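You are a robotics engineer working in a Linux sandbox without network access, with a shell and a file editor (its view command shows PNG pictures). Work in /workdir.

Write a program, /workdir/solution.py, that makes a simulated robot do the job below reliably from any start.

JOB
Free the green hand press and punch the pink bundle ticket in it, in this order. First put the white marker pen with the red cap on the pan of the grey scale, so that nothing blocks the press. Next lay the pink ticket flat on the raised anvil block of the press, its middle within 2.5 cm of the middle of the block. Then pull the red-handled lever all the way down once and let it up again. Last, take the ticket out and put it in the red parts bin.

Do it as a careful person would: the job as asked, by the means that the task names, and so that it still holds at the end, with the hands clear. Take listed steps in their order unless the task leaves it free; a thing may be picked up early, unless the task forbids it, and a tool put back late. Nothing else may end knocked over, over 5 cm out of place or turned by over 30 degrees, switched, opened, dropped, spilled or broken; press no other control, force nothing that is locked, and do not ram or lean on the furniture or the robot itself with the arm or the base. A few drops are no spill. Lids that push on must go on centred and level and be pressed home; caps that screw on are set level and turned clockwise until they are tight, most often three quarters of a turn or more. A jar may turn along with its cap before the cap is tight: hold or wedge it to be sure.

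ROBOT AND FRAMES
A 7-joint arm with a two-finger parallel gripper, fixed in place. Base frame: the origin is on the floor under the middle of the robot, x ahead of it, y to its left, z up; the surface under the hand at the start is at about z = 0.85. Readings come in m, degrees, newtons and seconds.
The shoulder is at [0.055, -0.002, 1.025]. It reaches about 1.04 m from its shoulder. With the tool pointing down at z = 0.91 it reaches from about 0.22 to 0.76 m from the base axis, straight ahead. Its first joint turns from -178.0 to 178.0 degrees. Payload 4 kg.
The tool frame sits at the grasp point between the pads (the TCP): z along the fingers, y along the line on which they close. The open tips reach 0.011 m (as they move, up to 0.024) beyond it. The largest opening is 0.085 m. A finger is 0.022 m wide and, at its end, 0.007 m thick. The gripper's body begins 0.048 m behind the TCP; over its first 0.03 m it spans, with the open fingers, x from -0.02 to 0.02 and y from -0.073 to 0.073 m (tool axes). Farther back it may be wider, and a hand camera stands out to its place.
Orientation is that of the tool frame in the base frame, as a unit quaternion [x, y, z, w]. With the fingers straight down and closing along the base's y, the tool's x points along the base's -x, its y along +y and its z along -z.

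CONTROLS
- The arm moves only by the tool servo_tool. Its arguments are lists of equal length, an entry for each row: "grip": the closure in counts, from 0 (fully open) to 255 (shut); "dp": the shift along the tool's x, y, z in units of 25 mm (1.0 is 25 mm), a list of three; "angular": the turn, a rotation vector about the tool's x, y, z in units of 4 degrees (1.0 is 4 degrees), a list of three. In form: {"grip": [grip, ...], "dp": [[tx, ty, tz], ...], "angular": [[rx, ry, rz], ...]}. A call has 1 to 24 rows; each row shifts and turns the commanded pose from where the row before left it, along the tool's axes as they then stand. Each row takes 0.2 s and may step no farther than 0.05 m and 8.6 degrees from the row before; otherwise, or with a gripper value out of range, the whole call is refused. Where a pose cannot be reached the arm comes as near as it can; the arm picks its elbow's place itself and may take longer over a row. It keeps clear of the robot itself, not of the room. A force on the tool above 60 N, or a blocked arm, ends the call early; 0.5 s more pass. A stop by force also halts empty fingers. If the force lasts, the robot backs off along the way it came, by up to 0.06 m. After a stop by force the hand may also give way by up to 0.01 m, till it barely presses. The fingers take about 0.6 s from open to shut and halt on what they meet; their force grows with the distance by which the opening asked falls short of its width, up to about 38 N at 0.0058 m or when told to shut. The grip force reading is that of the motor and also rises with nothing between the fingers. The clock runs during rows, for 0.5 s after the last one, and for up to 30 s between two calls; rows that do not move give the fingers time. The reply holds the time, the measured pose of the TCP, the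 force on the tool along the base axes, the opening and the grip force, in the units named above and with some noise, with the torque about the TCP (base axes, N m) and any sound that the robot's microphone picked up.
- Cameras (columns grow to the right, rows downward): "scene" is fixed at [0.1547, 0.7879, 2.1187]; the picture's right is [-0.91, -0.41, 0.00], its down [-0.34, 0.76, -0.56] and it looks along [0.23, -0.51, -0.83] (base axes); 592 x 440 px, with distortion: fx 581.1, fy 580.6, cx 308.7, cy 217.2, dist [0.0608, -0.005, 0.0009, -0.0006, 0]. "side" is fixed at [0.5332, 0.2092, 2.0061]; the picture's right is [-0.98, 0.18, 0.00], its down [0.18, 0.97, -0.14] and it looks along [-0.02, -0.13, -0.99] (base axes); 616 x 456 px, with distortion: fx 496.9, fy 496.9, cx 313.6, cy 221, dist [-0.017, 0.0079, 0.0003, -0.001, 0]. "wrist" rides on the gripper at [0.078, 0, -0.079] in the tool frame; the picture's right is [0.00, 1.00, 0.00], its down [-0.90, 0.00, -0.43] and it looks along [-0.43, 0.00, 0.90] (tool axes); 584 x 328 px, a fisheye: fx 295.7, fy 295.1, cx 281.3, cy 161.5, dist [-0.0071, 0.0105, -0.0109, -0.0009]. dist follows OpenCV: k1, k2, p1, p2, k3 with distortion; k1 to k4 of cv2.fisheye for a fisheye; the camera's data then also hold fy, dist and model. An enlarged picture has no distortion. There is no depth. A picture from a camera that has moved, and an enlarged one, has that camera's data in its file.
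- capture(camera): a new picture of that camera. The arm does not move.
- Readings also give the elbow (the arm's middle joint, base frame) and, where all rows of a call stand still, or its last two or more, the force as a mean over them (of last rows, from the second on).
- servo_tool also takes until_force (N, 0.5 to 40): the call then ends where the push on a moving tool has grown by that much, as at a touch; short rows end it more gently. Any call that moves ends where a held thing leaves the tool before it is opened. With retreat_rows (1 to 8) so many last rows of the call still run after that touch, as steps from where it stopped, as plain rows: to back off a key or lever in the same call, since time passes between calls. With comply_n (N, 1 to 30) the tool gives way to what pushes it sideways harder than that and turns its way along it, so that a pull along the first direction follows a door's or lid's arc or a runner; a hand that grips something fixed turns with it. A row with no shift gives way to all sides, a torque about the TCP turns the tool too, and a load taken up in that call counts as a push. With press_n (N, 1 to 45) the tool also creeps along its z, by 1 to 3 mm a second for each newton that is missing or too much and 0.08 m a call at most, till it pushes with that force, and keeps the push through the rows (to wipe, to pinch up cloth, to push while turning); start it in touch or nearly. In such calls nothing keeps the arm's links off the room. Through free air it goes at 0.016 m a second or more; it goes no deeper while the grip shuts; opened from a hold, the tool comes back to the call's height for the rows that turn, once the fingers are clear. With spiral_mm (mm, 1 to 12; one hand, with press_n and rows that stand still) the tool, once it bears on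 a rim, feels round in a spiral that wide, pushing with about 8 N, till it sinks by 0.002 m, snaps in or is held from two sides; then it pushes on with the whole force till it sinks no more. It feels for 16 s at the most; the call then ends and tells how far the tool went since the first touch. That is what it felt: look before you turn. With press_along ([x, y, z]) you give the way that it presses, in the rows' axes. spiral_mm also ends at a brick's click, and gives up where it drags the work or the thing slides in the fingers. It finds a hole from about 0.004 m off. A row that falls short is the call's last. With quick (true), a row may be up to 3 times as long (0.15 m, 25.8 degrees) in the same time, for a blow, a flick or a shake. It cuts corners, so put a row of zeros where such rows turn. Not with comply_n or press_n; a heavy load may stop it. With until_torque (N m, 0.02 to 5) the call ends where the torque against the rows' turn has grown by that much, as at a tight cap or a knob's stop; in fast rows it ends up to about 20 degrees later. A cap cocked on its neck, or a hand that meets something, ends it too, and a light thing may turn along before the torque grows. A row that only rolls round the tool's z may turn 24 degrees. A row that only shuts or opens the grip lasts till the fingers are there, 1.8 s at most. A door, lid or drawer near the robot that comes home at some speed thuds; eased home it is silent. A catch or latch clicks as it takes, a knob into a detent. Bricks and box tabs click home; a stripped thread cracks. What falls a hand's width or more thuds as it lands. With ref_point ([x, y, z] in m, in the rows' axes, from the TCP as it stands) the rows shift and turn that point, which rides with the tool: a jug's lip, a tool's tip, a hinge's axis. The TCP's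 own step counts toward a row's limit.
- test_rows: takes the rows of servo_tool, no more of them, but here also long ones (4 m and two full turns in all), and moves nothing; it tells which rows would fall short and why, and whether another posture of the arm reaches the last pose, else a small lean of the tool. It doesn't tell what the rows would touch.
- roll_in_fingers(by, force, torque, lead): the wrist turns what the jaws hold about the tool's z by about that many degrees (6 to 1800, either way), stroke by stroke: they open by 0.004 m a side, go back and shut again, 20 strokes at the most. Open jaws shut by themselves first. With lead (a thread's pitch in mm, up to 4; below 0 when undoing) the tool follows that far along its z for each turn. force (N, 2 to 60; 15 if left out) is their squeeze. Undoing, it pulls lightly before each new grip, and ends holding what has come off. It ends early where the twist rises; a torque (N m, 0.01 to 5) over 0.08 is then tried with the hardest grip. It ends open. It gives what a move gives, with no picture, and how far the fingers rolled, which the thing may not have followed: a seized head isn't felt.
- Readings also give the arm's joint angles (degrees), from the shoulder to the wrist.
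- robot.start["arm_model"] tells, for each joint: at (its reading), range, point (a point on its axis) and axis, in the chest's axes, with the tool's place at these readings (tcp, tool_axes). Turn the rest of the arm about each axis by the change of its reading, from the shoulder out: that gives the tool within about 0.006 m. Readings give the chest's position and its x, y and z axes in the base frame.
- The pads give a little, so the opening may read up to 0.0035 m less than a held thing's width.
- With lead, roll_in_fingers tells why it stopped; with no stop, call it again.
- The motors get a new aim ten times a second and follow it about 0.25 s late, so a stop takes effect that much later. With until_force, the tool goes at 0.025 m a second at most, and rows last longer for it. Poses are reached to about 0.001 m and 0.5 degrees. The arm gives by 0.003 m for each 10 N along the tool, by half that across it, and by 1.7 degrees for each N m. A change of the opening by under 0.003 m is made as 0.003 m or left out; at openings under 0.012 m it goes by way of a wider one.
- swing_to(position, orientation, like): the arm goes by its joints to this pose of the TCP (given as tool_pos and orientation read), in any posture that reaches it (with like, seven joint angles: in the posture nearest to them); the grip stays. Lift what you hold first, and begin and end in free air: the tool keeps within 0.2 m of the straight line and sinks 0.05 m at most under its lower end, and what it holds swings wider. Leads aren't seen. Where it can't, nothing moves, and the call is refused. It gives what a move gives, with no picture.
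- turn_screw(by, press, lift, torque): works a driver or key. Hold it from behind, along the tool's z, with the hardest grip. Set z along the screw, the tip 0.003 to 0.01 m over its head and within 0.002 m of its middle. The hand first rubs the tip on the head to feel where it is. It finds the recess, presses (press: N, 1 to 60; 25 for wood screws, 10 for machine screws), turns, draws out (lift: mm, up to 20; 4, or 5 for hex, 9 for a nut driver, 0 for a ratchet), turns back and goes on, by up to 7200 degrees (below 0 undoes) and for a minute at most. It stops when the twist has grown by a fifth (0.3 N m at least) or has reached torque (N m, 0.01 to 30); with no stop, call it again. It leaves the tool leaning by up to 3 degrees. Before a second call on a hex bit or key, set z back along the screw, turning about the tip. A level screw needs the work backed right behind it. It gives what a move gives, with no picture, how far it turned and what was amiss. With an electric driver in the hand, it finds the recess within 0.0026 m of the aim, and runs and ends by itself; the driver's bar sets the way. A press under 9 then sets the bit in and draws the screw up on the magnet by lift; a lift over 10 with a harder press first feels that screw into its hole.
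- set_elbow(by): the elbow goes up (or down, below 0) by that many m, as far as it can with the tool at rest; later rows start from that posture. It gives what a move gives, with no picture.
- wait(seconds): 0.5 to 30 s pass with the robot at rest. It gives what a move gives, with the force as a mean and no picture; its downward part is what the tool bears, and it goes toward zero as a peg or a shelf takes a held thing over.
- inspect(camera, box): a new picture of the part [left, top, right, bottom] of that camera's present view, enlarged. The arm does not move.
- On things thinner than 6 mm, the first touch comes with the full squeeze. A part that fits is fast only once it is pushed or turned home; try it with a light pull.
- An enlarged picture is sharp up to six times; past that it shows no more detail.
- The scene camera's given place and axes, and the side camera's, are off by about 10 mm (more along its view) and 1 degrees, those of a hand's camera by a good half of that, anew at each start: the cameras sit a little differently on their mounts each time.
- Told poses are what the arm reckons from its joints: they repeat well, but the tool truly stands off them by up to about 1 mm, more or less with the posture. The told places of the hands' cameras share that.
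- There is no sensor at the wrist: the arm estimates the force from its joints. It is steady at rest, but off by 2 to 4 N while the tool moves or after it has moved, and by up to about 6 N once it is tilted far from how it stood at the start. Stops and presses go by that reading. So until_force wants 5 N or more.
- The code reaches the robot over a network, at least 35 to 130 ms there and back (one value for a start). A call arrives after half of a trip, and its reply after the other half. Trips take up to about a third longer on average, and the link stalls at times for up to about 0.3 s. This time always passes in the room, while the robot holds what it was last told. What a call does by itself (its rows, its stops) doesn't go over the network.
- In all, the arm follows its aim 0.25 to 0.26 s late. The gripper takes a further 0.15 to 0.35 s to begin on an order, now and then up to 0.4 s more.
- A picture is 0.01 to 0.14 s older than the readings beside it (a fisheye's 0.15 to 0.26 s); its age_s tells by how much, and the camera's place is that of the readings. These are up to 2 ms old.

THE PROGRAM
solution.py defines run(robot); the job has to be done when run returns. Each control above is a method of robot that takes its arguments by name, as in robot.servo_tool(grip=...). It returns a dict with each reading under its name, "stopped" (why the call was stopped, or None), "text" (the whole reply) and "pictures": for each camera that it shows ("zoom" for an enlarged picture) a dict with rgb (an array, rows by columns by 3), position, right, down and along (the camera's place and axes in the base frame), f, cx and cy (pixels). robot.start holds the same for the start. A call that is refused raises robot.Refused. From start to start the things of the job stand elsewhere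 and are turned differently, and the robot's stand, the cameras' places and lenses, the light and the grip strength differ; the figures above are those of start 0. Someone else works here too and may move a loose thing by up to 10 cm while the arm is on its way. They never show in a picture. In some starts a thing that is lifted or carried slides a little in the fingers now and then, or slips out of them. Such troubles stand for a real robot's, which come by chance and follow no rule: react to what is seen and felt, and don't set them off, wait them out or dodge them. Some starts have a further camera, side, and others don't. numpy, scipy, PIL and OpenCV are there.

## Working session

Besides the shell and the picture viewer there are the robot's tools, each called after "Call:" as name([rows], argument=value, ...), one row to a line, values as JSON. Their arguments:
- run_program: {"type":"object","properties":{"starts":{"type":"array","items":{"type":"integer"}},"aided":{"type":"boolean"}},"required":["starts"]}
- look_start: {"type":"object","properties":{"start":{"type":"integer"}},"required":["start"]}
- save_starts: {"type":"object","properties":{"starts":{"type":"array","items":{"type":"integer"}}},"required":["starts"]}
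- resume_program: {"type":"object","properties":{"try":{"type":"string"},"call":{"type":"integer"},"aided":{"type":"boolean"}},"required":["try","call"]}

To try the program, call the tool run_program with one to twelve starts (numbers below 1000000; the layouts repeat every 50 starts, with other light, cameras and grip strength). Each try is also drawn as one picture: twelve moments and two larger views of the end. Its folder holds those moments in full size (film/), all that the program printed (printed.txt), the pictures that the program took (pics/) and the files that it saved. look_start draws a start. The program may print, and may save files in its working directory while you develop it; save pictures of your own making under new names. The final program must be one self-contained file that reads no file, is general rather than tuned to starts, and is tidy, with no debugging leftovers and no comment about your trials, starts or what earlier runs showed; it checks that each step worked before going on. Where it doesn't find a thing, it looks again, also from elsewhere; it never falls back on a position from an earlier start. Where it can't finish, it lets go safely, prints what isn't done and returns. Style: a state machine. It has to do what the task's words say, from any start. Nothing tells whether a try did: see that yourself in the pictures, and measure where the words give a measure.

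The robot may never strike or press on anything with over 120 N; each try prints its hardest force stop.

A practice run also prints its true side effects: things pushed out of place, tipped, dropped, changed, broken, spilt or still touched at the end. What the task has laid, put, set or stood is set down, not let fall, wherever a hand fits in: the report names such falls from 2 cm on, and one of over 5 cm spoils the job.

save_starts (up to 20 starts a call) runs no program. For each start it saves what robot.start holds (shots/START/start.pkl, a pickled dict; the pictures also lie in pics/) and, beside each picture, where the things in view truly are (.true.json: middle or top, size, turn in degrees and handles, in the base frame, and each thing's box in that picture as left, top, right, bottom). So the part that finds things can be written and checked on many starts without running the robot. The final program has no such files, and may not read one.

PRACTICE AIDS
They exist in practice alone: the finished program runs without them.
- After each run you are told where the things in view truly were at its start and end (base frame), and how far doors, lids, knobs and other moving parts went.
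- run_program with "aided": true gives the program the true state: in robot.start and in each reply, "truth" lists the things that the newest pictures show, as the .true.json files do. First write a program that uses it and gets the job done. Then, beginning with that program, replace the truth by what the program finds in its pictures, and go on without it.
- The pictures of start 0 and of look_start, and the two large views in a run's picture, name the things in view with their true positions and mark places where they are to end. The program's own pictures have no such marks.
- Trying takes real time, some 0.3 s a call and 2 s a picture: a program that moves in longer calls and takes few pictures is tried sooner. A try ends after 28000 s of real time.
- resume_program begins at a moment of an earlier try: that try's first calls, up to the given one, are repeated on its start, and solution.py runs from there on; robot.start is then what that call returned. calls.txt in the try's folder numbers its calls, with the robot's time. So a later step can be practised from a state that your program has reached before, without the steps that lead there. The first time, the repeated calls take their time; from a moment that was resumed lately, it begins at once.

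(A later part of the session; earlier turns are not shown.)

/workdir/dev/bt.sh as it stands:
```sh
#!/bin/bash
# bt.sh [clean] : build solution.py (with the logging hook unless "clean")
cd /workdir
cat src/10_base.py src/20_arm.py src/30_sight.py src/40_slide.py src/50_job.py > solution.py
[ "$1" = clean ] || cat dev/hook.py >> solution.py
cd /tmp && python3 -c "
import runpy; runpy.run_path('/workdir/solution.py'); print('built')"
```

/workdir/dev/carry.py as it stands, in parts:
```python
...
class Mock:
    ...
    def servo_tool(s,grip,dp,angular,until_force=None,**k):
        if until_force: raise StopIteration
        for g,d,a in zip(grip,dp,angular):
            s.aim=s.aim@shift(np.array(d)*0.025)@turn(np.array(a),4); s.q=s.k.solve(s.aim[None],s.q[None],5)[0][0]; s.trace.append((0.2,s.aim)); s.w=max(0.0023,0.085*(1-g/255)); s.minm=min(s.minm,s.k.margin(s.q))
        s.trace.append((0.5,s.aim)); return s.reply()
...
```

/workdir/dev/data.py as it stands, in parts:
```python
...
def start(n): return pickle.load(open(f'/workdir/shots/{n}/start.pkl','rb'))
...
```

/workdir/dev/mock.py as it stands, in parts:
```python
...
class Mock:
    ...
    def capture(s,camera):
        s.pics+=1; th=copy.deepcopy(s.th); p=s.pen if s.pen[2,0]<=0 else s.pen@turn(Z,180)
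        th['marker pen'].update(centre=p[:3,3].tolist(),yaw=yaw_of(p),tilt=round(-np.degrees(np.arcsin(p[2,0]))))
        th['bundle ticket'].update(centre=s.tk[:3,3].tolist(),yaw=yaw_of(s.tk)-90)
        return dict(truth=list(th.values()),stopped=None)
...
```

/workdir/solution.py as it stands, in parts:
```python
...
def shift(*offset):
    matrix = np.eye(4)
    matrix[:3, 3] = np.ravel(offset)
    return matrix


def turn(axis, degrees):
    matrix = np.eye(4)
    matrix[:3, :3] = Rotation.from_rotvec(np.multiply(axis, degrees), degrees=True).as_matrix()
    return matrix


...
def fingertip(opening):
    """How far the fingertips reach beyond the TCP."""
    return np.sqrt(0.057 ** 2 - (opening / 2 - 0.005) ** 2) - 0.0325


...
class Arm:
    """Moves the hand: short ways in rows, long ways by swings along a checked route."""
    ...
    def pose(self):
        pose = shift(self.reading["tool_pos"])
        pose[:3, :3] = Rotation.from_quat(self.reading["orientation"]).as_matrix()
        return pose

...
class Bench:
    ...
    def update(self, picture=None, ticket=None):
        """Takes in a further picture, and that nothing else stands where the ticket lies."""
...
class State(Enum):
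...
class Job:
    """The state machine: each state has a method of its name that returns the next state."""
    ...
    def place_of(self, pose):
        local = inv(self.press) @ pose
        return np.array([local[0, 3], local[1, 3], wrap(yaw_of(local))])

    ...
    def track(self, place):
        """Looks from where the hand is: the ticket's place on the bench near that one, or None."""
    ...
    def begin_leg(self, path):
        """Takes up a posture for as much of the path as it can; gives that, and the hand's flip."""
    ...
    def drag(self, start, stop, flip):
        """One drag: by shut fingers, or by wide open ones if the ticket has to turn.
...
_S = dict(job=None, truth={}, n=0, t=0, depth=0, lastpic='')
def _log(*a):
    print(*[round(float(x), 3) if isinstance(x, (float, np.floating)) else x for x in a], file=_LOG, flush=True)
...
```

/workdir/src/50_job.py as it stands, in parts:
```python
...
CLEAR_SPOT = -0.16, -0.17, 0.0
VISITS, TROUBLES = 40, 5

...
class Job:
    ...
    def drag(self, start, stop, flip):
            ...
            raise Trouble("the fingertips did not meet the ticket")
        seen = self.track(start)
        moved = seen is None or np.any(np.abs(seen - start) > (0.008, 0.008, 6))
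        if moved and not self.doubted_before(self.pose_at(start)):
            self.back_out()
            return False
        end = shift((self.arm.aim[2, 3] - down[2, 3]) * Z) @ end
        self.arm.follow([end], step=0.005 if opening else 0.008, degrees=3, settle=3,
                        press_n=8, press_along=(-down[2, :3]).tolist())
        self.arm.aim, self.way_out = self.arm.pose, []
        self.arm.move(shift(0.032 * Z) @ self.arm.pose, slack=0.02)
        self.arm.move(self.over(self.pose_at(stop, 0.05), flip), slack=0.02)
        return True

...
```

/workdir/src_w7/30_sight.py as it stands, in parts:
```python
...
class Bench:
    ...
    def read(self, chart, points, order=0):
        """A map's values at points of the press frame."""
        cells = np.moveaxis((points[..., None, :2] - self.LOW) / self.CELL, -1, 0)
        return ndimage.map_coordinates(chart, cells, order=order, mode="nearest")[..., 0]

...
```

```bash
cd /workdir && grep -c 'STATE find_ticket' runs/036_start84/log.txt; grep 'begin' runs/030_start5/log.txt | tail -9; grep touch runs/033_start5/log.txt | cut -c1-60 | head -5; cat > dev/turns.py <<'EOF'
# ======== dev: how well do turning drags work with a rolled hand
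_follow0 = Arm.follow
def _follow1(s, poses, *a, **k):
    if 'press_n' in k and _S.get('push'): k['press_n'] = _S['push']
    if 'press_n' in k:
        T0 = _S['T0']
        _follow0(s, [], settle=4, press_n=k['press_n'], press_along=k['press_along'])
        dz = s.pose[2, 3] - s.aim[2, 3]
        _S['F'] = (s.force, (np.array(s.reading['torque']) - T0) @ s.pose[:3, :3] * 10, s.width * 1000)
    if 'until_force' in k: _S['T0'] = np.array(s.reading['torque'])
    return _follow0(s, poses, *a, **k)
Arm.follow = _follow1
_over0 = Job.over
def _over1(s, spot, flip, opening=0.0):
    p = _over0(s, spot, flip, opening)
    return p @ shift(fingertip(opening) * Z) @ turn(X, _S.get('roll', 0) * (opening > 0)) @ turn(Y, _S.get('pitch', 0) * (opening > 0)) @ shift(-fingertip(opening) * Z)
Job.over = _over1
def _turns(self):
    _S['job'] = self; _S['state'] = 'slide_ticket'
    place = self.place_of(self.ticket)
    goal = np.array([-0.21, -0.02, 0.0])
    leg, flip = self.begin_leg(np.linspace(place, goal, 12))
    seen = self.track(place); goal[2] = seen[2]
    self.drag(seen, goal, flip); seen = self.track(goal)
    for push, roll, pitch in ((8, 0, 0), (8, .6, 0), (8, -.6, 0), (8, 1.2, 0), (8, -1.2, 0), (8, 0, 10), (8, 0, -10), (4, 0, 10), (4, 0, -10), (2, 0, 0)):
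        out = []
        for sign in (1, -1):
            _S.update(push=push, roll=roll, pitch=pitch)
            stop = seen + (0, 0, 22 * sign)
            self.drag(seen, stop, flip); new = self.track(stop)
            out.append('%5.1f F %s T %s w %.1f' % (new[2] - seen[2], *_S['F'])); seen = new
        _log('TURN push', push, 'roll', roll, 'pitch', pitch, *out)
    return State.DONE
Job.slide_ticket = _turns
Job.pick_pen = lambda self: State.FIND_TICKET
EOF
dev/bt.sh && cat dev/turns.py >> solution.py
```

```text
31
   begin 800 1 of 2 q [  -1   64  -74   56 -117  -87   92] cpu 0.5
   begin 1130 4 of 104 q [ 24  24  -8  76  18  58 -36] cpu 0.6
   begin 1135 1 of 2 q [   0   63  -71   55 -120  -88   76] cpu 0.5
   begin 1464 4 of 104 q [ 36   3  -9 104  22  56 -54] cpu 0.5
   begin 1471 0 of 2 q [ -12   48  -73   94 -133  -72   12] cpu 0.4
   begin 1747 0 of 6 q [  97   52   -7   94 -105  -89  -57] cpu 0.4
   begin 1758 7 of 216 q [ 61   0   4  92  25  95 -53] cpu 1.2
   begin 1770 4 of 104 q [-16  17  -2  70  -6  69  16] cpu 0.3
   begin 1773 4 of 104 q [-11 -20   0 117  -6  58  14] cpu 0.3
   touch 41 True left 9.2 F [-1.9  1.2  1.6]
   touch 49 True left 8.7 F [-2.4  1.   0.1]
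   touch 57 True left 8.5 F [-1.3  0.6  1.2]
   touch 65 True left 8.3 F [-1.6  1.3  0.9]
   touch 73 True left 8.7 F [-0.7  1.1  1.1]
built
```

Call:
run_program(starts=[5,21])

```text
start 5: the program ran to its end; ended at 318 s after 247 calls; force stops 0; side effects: none; picture: runs/037_start5/film.png
truly, at the start (base frame, m): marker pen middle [0.523, 0.329, 0.907], turned 1.0 degrees; bench scale pan top [0.394, -0.03, 0.868], turned -90.0 degrees; bundle ticket middle [0.394, 0.349, 0.851], turned 90.0 degrees; snap press anvil top [0.541, 0.33, 0.89], turned -90.0 degrees; snap press lever middle [0.532, 0.33, 1.046], turned to -55.0 degrees (shut -55.0, open 0.0); packed bin middle [0.65, -0.107, 0.912], turned 89.0 degrees; bench scale middle [0.376, -0.03, 0.859], turned -90.0 degrees; bench scale tare button middle [0.29, -0.085, 0.869], slid to -0.0 (shut 0.0, open 0.002); zero key middle [0.562, 0.106, 0.897], slid to -0.0 (shut 0.0, open 0.005); leather tab middle [0.376, 0.17, 0.852], turned -90.0 degrees; count key middle [0.562, 0.149, 0.897], slid to -0.0 (shut 0.0, open 0.005); tally counter middle [0.556, 0.13, 0.871], turned -90.0 degrees; poly bag middle [0.349, -0.29, 0.85], its own corners [[0.276, -0.24, 0.85], [0.276, -0.34, 0.851], [0.416, -0.34, 0.85], [0.416, -0.24, 0.85]], 100% lying open; sealer arm middle [0.556, -0.336, 0.985], turned to -16.0 degrees (shut -16.0, open 0.0); top left drawer unit drawer middle [0.463, 0.099, 0.729], slid to 0.0 (shut 0.0, open 0.475)
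truly, at the end (base frame, m): marker pen middle [0.523, 0.329, 0.907], turned 1.0 degrees; bench scale pan top [0.394, -0.03, 0.868], turned -90.0 degrees; bundle ticket middle [0.331, 0.312, 0.851], turned 111.0 degrees; snap press anvil top [0.541, 0.33, 0.89], turned -90.0 degrees; snap press lever middle [0.532, 0.33, 1.046], turned to -55.0 degrees (shut -55.0, open 0.0); packed bin middle [0.65, -0.107, 0.912], turned 89.0 degrees; leather tab middle [0.376, 0.17, 0.852], turned -90.0 degrees; count key middle [0.562, 0.149, 0.897], slid to -0.0 (shut 0.0, open 0.005); tally counter middle [0.556, 0.13, 0.871], turned -90.0 degrees; zero key middle [0.562, 0.106, 0.897], slid to -0.0 (shut 0.0, open 0.005); top left drawer unit drawer middle [0.463, 0.099, 0.729], slid to 0.0 (shut 0.0, open 0.475); bench scale middle [0.376, -0.03, 0.859], turned -90.0 degrees; bench scale tare button middle [0.29, -0.085, 0.869], slid to -0.0 (shut 0.0, open 0.002); second left drawer unit drawer middle [0.463, 0.099, 0.585], slid to 0.0 (shut 0.0, open 0.475)
truly, parts that move: snap press lever turns from -55 (shut) to 0 (open) degrees: -55 at the start, -55 to -55 on the way, -55 at the end; bench scale tare button slides from 0 (shut) to 2 (open) mm: -0 at the start, -0 to -0 on the way, -0 at the end; zero key slides from 0 (shut) to 5 (open) mm: -0 at the start, -0 to -0 on the way, -0 at the end; count key slides from 0 (shut) to 5 (open) mm: -0 at the start, -0 to -0 on the way, -0 at the end; sealer arm turns from -16 (shut) to 0 (open) degrees: -16 at the start, -16 to -16 on the way, -16 at the end; top left drawer unit drawer slides from 0 (shut) to 475 (open) mm: 0 at the start, 0 to 0 on the way, 0 at the end; second left drawer unit drawer slides from 0 (shut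) to 475 (open) mm: 0 at the start, 0 to 0 on the way, 0 at the end
Not done: the pen is not on the scale's pan
Not done: the ticket is not punched
Not done: the ticket is not in the bin

start 21: the program ran to its end; ended at 314 s after 240 calls; force stops 1, the hardest at 60 N; side effects: none; picture: runs/037_start21/film.png
truly, at the start (base frame, m): marker pen middle [0.573, 0.329, 0.907], turned 1.0 degrees; bench scale pan top [0.444, -0.03, 0.868], turned -90.0 degrees; bundle ticket middle [0.39, 0.314, 0.851], turned 90.0 degrees; snap press anvil top [0.591, 0.33, 0.89], turned -90.0 degrees; snap press lever middle [0.582, 0.33, 1.046], turned to -55.0 degrees (shut -55.0, open 0.0); packed bin middle [0.709, -0.113, 0.912], turned 93.0 degrees; bench scale tare button middle [0.34, -0.085, 0.869], slid to -0.0 (shut 0.0, open 0.002); bench scale middle [0.426, -0.03, 0.859], turned -90.0 degrees; leather tab middle [0.426, 0.17, 0.852], turned -90.0 degrees; zero key middle [0.612, 0.106, 0.897], slid to -0.0 (shut 0.0, open 0.005); poly bag middle [0.399, -0.29, 0.85], its own corners [[0.326, -0.24, 0.85], [0.326, -0.34, 0.851], [0.466, -0.34, 0.85], [0.466, -0.24, 0.85]], 100% lying open; count key middle [0.612, 0.149, 0.897], slid to -0.0 (shut 0.0, open 0.005); tally counter middle [0.606, 0.13, 0.871], turned -90.0 degrees; sealer arm middle [0.606, -0.336, 0.985], turned to -16.0 degrees (shut -16.0, open 0.0)
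truly, at the end (base frame, m): marker pen middle [0.573, 0.329, 0.907], turned 1.0 degrees; bench scale pan top [0.444, -0.03, 0.868], turned -90.0 degrees; bundle ticket middle [0.375, 0.302, 0.851], turned 114.0 degrees; snap press anvil top [0.591, 0.33, 0.89], turned -90.0 degrees; snap press lever middle [0.582, 0.33, 1.046], turned to -55.0 degrees (shut -55.0, open 0.0); packed bin middle [0.709, -0.113, 0.912], turned 93.0 degrees; leather tab middle [0.426, 0.17, 0.852], turned -90.0 degrees; count key middle [0.612, 0.149, 0.897], slid to -0.0 (shut 0.0, open 0.005); tally counter middle [0.606, 0.13, 0.871], turned -90.0 degrees; zero key middle [0.612, 0.106, 0.897], slid to -0.0 (shut 0.0, open 0.005); bench scale middle [0.426, -0.03, 0.859], turned -90.0 degrees; bench scale tare button middle [0.34, -0.085, 0.869], slid to -0.0 (shut 0.0, open 0.002)
truly, parts that move: snap press lever turns from -55 (shut) to 0 (open) degrees: -55 at the start, -55 to -55 on the way, -55 at the end; bench scale tare button slides from 0 (shut) to 2 (open) mm: -0 at the start, -0 to -0 on the way, -0 at the end; zero key slides from 0 (shut) to 5 (open) mm: -0 at the start, -0 to -0 on the way, -0 at the end; count key slides from 0 (shut) to 5 (open) mm: -0 at the start, -0 to -0 on the way, -0 at the end; sealer arm turns from -16 (shut) to 0 (open) degrees: -16 at the start, -16 to -16 on the way, -16 at the end
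Not done: the pen is not on the scale's pan
Not done: the ticket is not punched
Not done: the ticket is not in the bin
```

```bash
cd /workdir && for s in 5 21; do echo == $s; grep 'TURN\|passed its\|CRASH\|Error' runs/037_start$s/log.txt | cut -c1-220; done
```

```text
== 5
TURN push 8 roll 0 pitch 0  15.3 F [-2.   0.6  7.7] T [ 0.5 -1.1 -0.1] w 81.5  -7.2 F [-2.7  0.5  8.1] T [ 2.  -0.3  0.5] w 80.3
TURN push 8 roll 0.6 pitch 0  10.9 F [-2.6  1.2  7.9] T [-1.6  1.7  1.8] w 80.3  -7.4 F [-2.7  0.6  7.2] T [-2.2 -0.2 -0.5] w 80.9
TURN push 8 roll -0.6 pitch 0  13.2 F [-3.4 -0.2  8.8] T [ 1.1  0.5 -0.3] w 81.2  -8.9 F [-2.1 -0.4  7.8] T [1.2 2.4 0.1] w 80.9
TURN push 8 roll 1.2 pitch 0   9.9 F [-2.6  2.   6.9] T [-2.5  1.4  1. ] w 80.9  -8.5 F [-4.2  2.   9. ] T [ 0.9 -0.3  1.5] w 80.9
TURN push 8 roll -1.2 pitch 0  11.0 F [-2.8 -0.3  7.4] T [ 4.6 -2.3  2. ] w 80.9  -8.4 F [-1.6 -1.3  8.6] T [2.8 2.1 1.5] w 81.2
TURN push 8 roll 0 pitch 10   6.7 F [-3.1 -0.3  8.1] T [ 1.5 -1.6  0.8] w 80.9  -7.5 F [-1.7 -1.3  7.9] T [-0.2  0.8  1.5] w 80.9
TURN push 8 roll 0 pitch -10   7.6 F [-2.   0.5  7.3] T [-0.2  0.   0.2] w 80.0  -6.7 F [-3.  -0.1  7.9] T [-0.3  1.9  3.1] w 80.3
TURN push 4 roll 0 pitch 10   8.7 F [-2.4  0.   4.5] T [-0.3  0.9 -0.1] w 79.7  -8.5 F [-2.7 -0.1  4.3] T [ 2.2 -2.1 -0.5] w 79.7
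TURN push 4 roll 0 pitch -10  11.6 F [-2.8  0.1  3.7] T [ 0.3 -1.7 -0.3] w 79.7  -9.6 F [-1.1  2.1  4.4] T [0.3 0.1 0.8] w 79.7
TURN push 2 roll 0 pitch 0   6.7 F [-2.1  0.   1.8] T [-0.4 -1.7 -0. ] w 79.7  -5.0 F [-2.1  0.5  2. ] T [2.5 1.  0.5] w 79.7
== 21
   stop 61 stopped in row 4: the force on the tool passed its limit at 60 N (the readings are from after the stop); the commanded pose is now the measured one
TURN push 8 roll 0 pitch 0  11.1 F [-2.8 -1.8  6.6] T [ 0.  -1.4  0.5] w 81.2  -0.0 F [-4.  -1.5  7.2] T [ 4.  -2.2 -1.4] w 80.8
TURN push 8 roll 0.6 pitch 0  10.0 F [-2.3 -1.   8.6] T [-0.4 -0.3 -0.1] w 81.2 -11.5 F [-2.1 -1.8  8.1] T [-2.3  0.5 -0.7] w 81.2
TURN push 8 roll -0.6 pitch 0  12.2 F [-3.3 -1.1  8.9] T [ 4.2  0.3 -1.2] w 80.8 -12.9 F [-4.2 -2.5  8. ] T [-0.7 -1.5  1.9] w 81.2
TURN push 8 roll 1.2 pitch 0  11.5 F [-2.3 -0.5  7.8] T [-2.5  0.5 -0.3] w 81.2  -5.3 F [-3.3 -0.5  6.6] T [-3.   1.  -0.1] w 80.8
TURN push 8 roll -1.2 pitch 0   8.7 F [-3.4 -3.1  7.6] T [ 1.  -2.   1.1] w 80.8  -0.1 F [-0.2 -2.   7.6] T [ 2.2  2.9 -0.7] w 81.2
TURN push 8 roll 0 pitch 10  13.1 F [-1.7 -2.3  7.8] T [ 1.3 -0.6  0.2] w 80.8 -12.0 F [-2.8 -3.3  7.7] T [-0.6 -2.1  0.3] w 80.8
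TURN push 8 roll 0 pitch -10  11.3 F [-2.  -1.7  7.6] T [-1.   0.9  1.2] w 80.8 -12.8 F [-2.6 -2.2  7.6] T [ 0.1 -2.6 -0.6] w 80.8
TURN push 4 roll 0 pitch 10  10.9 F [-1.9 -3.3  4.3] T [-2.3 -5.4 -1.9] w 80.5  -9.9 F [-2.3 -1.7  3.8] T [ 1.6 -0.7  0.5] w 80.5
TURN push 4 roll 0 pitch -10   8.2 F [-0.6  0.   4.5] T [-1.6  1.1 -0. ] w 80.5  -8.4 F [-1.1 -1.1  3.3] T [1.9 1.4 1.3] w 80.5
TURN push 2 roll 0 pitch 0   4.6 F [-1.1 -1.4  2.4] T [-0.7  0.3  0.4] w 80.1  -4.7 F [-0.6 -0.6  1.5] T [0.7 1.6 0.1] w 80.1
```

```bash
cd /workdir && grep -A2 'touch 1675' runs/030_start5/log.txt | cut -c1-120; cat > solution.py <<'EOF'
def run(robot):
    print(robot.start["wrist_force"], robot.start["grip_width"], robot.start["joint angles"], robot.start["orientation"])
    n = 8
    r = robot.servo_tool(grip=[15] * (3 + n), dp=[[0, 0, 0]] * (3 + n), angular=[[0, 0, 0]] * 3 + [[0, 0, 0.7]] * n, press_n=4.5)
    print(r["wrist_force"], r["grip_width"], r["tool_pos"], r["stopped"])
    r = robot.servo_tool(grip=[15] * 4, dp=[[0, 0, -0.5]] * 4, angular=[[0, 0, 0]] * 4)
    print(r["wrist_force"], r["grip_width"], r["tool_pos"], r["stopped"])
    robot.capture(camera="wrist")
EOF
```

```text
   touch 1675 True left 8.7 F [-2.3  0.6  2.7]
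   stop 1677 stopped in row 2: the held thing left the tool; the commanded pose is now the measured one
   drag 1679 [-204.1  -14.1   33.3] -> [-200.   -10.5   15. ]
```

Call:
resume_program(try="030_start5", call=1675)

```text
start 5: the program ran to its end; ended at 2337 s after 3 calls; force stops 0; side effects: ticket was dropped, not set down; bundle ticket was let fall 25 cm into its place; picture: runs/038_start5/film.png
truly, at the start (base frame, m): marker pen middle [0.523, 0.329, 0.907], turned 1.0 degrees; bench scale pan top [0.394, -0.03, 0.868], turned -90.0 degrees; bundle ticket middle [0.394, 0.349, 0.851], turned 90.0 degrees; snap press anvil top [0.541, 0.33, 0.89], turned -90.0 degrees; snap press lever middle [0.532, 0.33, 1.046], turned to -55.0 degrees (shut -55.0, open 0.0); packed bin middle [0.65, -0.107, 0.912], turned 89.0 degrees; bench scale middle [0.376, -0.03, 0.859], turned -90.0 degrees; bench scale tare button middle [0.29, -0.085, 0.869], slid to -0.0 (shut 0.0, open 0.002); zero key middle [0.562, 0.106, 0.897], slid to -0.0 (shut 0.0, open 0.005); leather tab middle [0.376, 0.17, 0.852], turned -90.0 degrees; count key middle [0.562, 0.149, 0.897], slid to -0.0 (shut 0.0, open 0.005); tally counter middle [0.556, 0.13, 0.871], turned -90.0 degrees; poly bag middle [0.349, -0.29, 0.85], its own corners [[0.276, -0.24, 0.85], [0.276, -0.34, 0.851], [0.416, -0.34, 0.85], [0.416, -0.24, 0.85]], 100% lying open; sealer arm middle [0.556, -0.336, 0.985], turned to -16.0 degrees (shut -16.0, open 0.0); top left drawer unit drawer middle [0.463, 0.099, 0.729], slid to 0.0 (shut 0.0, open 0.475)
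truly, at the end (base frame, m): marker pen middle [0.395, -0.027, 0.877], turned -135.0 degrees; bench scale pan top [0.394, -0.03, 0.868], turned -90.0 degrees; bundle ticket middle [0.541, 0.041, 0.861], turned 177.0 degrees; snap press anvil top [0.541, 0.33, 0.89], turned -90.0 degrees; snap press lever middle [0.532, 0.33, 1.046], turned to -55.0 degrees (shut -55.0, open 0.0); packed bin middle [0.65, -0.107, 0.912], turned 89.0 degrees; leather tab middle [0.376, 0.17, 0.852], turned -90.0 degrees; count key middle [0.562, 0.149, 0.897], slid to -0.0 (shut 0.0, open 0.005); tally counter middle [0.556, 0.13, 0.871], turned -90.0 degrees; zero key middle [0.562, 0.106, 0.897], slid to -0.0 (shut 0.0, open 0.005); top left drawer unit drawer middle [0.463, 0.099, 0.729], slid to 0.0 (shut 0.0, open 0.475); bench scale middle [0.376, -0.03, 0.859], turned -90.0 degrees; bench scale tare button middle [0.29, -0.085, 0.869], slid to -0.0 (shut 0.0, open 0.002); second left drawer unit drawer middle [0.463, 0.099, 0.585], slid to 0.0 (shut 0.0, open 0.475); parts scoop middle [0.736, 0.11, 0.871], turned -90.0 degrees
truly, parts that move: snap press lever turns from -55 (shut) to 0 (open) degrees: -55 at the start, -55 to -0 on the way, -55 at the end; bench scale tare button slides from 0 (shut) to 2 (open) mm: -0 at the start, -0 to -0 on the way, -0 at the end; zero key slides from 0 (shut) to 5 (open) mm: -0 at the start, -0 to -0 on the way, -0 at the end; count key slides from 0 (shut) to 5 (open) mm: -0 at the start, -0 to -0 on the way, -0 at the end; sealer arm turns from -16 (shut) to 0 (open) degrees: -16 at the start, -16 to -16 on the way, -16 at the end; top left drawer unit drawer slides from 0 (shut) to 475 (open) mm: 0 at the start, 0 to 0 on the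 way, 0 at the end; second left drawer unit drawer slides from 0 (shut) to 475 (open) mm: 0 at the start, 0 to 0 on the way, 0 at the end; third left drawer unit drawer slides from 0 (shut) to 475 (open) mm: -0 at the start, -0 to -0 on the way, -0 at the end
[-2.3, 0.5, -0.4] 0.0803 [6.9, 32.0, -48.4, 105.6, -153.2, -56.6, -30.6] [-0.31, 0.951, 0.002, -0.017]
[-1.8, 0.8, 0.5] 0.0803 [0.36, 0.2598, 0.8848] None
[-1.8, -0.5, 0.4] 0.0803 [0.3626, 0.2601, 0.9355] None
```

```bash
cd /workdir && python3 - <<'EOF'
p='src/50_job.py'; s=open(p).read()
def rep(a,b):
    global s
    assert s.count(a)==1,(s.count(a),a)
    s=s.replace(a,b)
rep("press_n=8, press_along","press_n=6 if opening else 8, press_along")
rep("VISITS, TROUBLES = 40, 5","VISITS, TROUBLES = 60, 5")
open(p,'w').write(s)
EOF
dev/bt.sh clean; python3 dev/lint.py; dev/bt.sh; sed -n '/def slide_ticket/,/def begin_leg/p;/def drag/,/def pinch_ticket/p' src/50_job.py; grep -n -B12 -A22 'did not get' runs/036_start72/log.txt | cut -c1-150 | head -50
```

```text
built
unused run
1697 lines
built
    def slide_ticket(self):
        """Drags the ticket with the fingertips till one end overhangs the bench's left edge."""
        place, plan = self.place_of(self.ticket), self.slide_plan()
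        path = plan.path(place)
        if self.bench.clearance(path).min() < -0.02:
            raise Trouble("the ticket is hemmed in")
        leg, flip = self.begin_leg(path)
        if leg is None:
            return State.FREE_TICKET
        rest = plan.cost_at(leg[-1])
        for _ in range(40):
            seen = self.track(place)
            if seen is None or not plan.covers(seen):
                return State.FIND_TICKET
            self.ticket = self.pose_at(seen) @ ON_BENCH
            if np.all(np.abs(seen - plan.goal)[:2] < (0.015, 0.004)) and -7 < wrap(seen[2]) < 4:
                return State.PINCH_TICKET
            place = plan.next_stop(seen, rest)
            if not self.drag(seen, place, flip):
                return State.FIND_TICKET
            self.ticket = self.pose_at(place) @ ON_BENCH
            if rest and plan.cost_at(place) <= rest:
                return State.FIND_TICKET
        raise Trouble("the ticket does not slide to the edge")

    def begin_leg(self, path):
    def drag(self, start, stop, flip):
        """One drag: by shut fingers, or by wide open ones if the ticket has to turn.

        The ticket lags behind the fingertips, so they begin behind its middle and go a little
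        farther than it should. Open fingers sit so that their knuckles keep off things.
        Tells whether the ticket still lay under the fingertips when they came down.
        """
        change = (inv(self.pose_at(start)) @ self.pose_at(stop))[:2, 3]
        spin = stop[2] - start[2]
        opening = 0.08 if abs(spin) > 3.5 else 0.0
        slack, most = TICKET_HALF - (0.018, opening / 2 + 0.014), np.array([0.003, 0.003, 8])
        seat = -0.25 * change
        if opening:
            knuckles = carry(np.array([level(*start), level(*stop)]), [-0.074 * Y, 0.074 * Y])
            right, left = self.bench.distance(knuckles).min(axis=0) - 0.012
            seat[1] = np.median([-right, seat[1], left])
        elif self.bench.inside(stop) < 0.04:
            seat[1] = min(seat[1], -0.015 * np.cos(np.radians(stop[2])))
        lead = np.clip((0.1, 0.1, 0.3) * np.array([*change, spin]), -most, most)
        seat = shift(*np.clip(seat, -slack, slack), TICKET_THICKNESS)
        down = self.over(self.pose_at(start) @ seat, flip, opening)
        end = self.over(self.pose_at(stop) @ level(*lead, 0) @ seat, flip, opening)
        self.arm.opening = opening
        self.arm.move(shift(0.04 * Z) @ down)
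        self.way_out = [shift(0.06 * Z) @ down]
        self.arm.move(shift(0.012 * Z) @ down, step=0.012)
        if not self.arm.touch(shift(-0.008 * Z) @ down):
            raise Trouble("the fingertips did not meet the ticket")
        seen = self.track(start)
        moved = seen is None or np.any(np.abs(seen - start) > (0.008, 0.008, 6))
        if moved and not self.doubted_before(self.pose_at(start)):
            self.back_out()
            return False
        end = shift((self.arm.aim[2, 3] - down[2, 3]) * Z) @ end
        self.arm.follow([end], step=0.005 if opening else 0.008, degrees=3, settle=3,
                        press_n=6 if opening else 8, press_along=(-down[2, :3]).tolist())
        self.arm.aim, self.way_out = self.arm.pose, []
        self.arm.move(shift(0.032 * Z) @ self.arm.pose, slack=0.02)
        self.arm.move(self.over(self.pose_at(stop, 0.05), flip), slack=0.02)
        return True

    def pinch_ticket(self):
50-   touch 57 True left 8.3 F [-1.9  1.8 -1.2]
51-  pic 58 #70 wrist t 112.8 
52-   fit ticket shown 0.712 matched 1.0 at [-166  -12    1] yaw 0 tilt 0
53-   track [-1.   0.   0.1]
54-   drag 62 [-164.6  -12.4    0.1] -> [-175.   101.5    0. ] 
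55-  pic 63 #76 wrist t 119.8 
56-   fit ticket shown 0.885 matched 0.935 at [-174  101    1] yaw -0 tilt 0
57-   track [ 1.3 -0.8 -0. ]
58-STATE pinch_ticket call 63 t 119.8
59-   begin 69 0 of 6 q [  80   59  -29   83  -88 -100  -51] cpu 0.3
60-  pic 70 #84 wrist t 134.7 
61-   fit ticket shown 0.606 matched 1.0 at [-174   98    1] yaw 0 tilt 0
62:TROUBLE pinch_ticket the fingers did not get the ticket
63-STATE recover call 73 t 142.1
64-STATE find_ticket call 76 t 146.3
65-   begin 81 5 of 104 q [ 60  17   6  85   3  52 -11] cpu 0.2
66-  pic 82 #97 wrist t 158.6 
67-   find ticket shown 1.0 matched 1.0 at [-188    0   -4] yaw -2 tilt 1 cpu 0.1
68-   begin 84 5 of 104 q [ 54   6   6 101   1  48  -4] cpu 0.2
69-  pic 85 #101 wrist t 161.1 
70-   find ticket shown 1.0 matched 1.0 at [-188    2   -1] yaw -2 tilt 1 cpu 0.1
71-   fit ticket shown 1.0 matched 1.0 at [-188    2    1] yaw -2 tilt 0
72-STATE slide_ticket call 85 t 161.1
73-   plan cpu 0.3
74-   begin 88 0 of 2 q [ 44  34  -7  83   4  63 127] cpu 0.1
75-  pic 89 #106 wrist t 170.7 
76-   fit ticket shown 1.0 matched 1.0 at [-190    3    1] yaw -2 tilt 0
77-   track [-2.1  1.4 -0.2]
78-   touch 92 True left 8.0 F [-1.4  3.4  0. ]
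79-  pic 93 #111 wrist t 175.0 
80-   fit ticket shown 0.683 matched 0.986 at [-191    4    1] yaw -2 tilt 0
81-   track [-1.1  1.   0.3]
82-   drag 97 [-190.3    3.3   -2.3] -> [-175.   101.5    0. ] 
83-  pic 98 #117 wrist t 181.4 
84-   fit ticket shown 0.875 matched 0.923 at [-173  103    1] yaw 0 tilt 0
```

```bash
cd /workdir && cat dev/bt.sh && ls runs | tail -20 && wc -l src/*
```

```text
#!/bin/bash
# bt.sh [clean] : build solution.py (with the logging hook unless "clean")
cd /workdir
cat src/10_base.py src/20_arm.py src/30_sight.py src/40_slide.py src/50_job.py > solution.py
[ "$1" = clean ] || cat dev/hook.py >> solution.py
cd /tmp && python3 -c "
import runpy; runpy.run_path('/workdir/solution.py'); print('built')"
034_start76
034_start77
034_start78
034_start79
035_start72
036_start54
036_start72
036_start80
036_start81
036_start82
036_start83
036_start84
036_start85
036_start86
036_start87
036_start88
036_start89
037_start21
037_start5
038_start5
  133 src/10_base.py
  314 src/20_arm.py
  433 src/30_sight.py
  118 src/40_slide.py
  698 src/50_job.py
 1696 total
```

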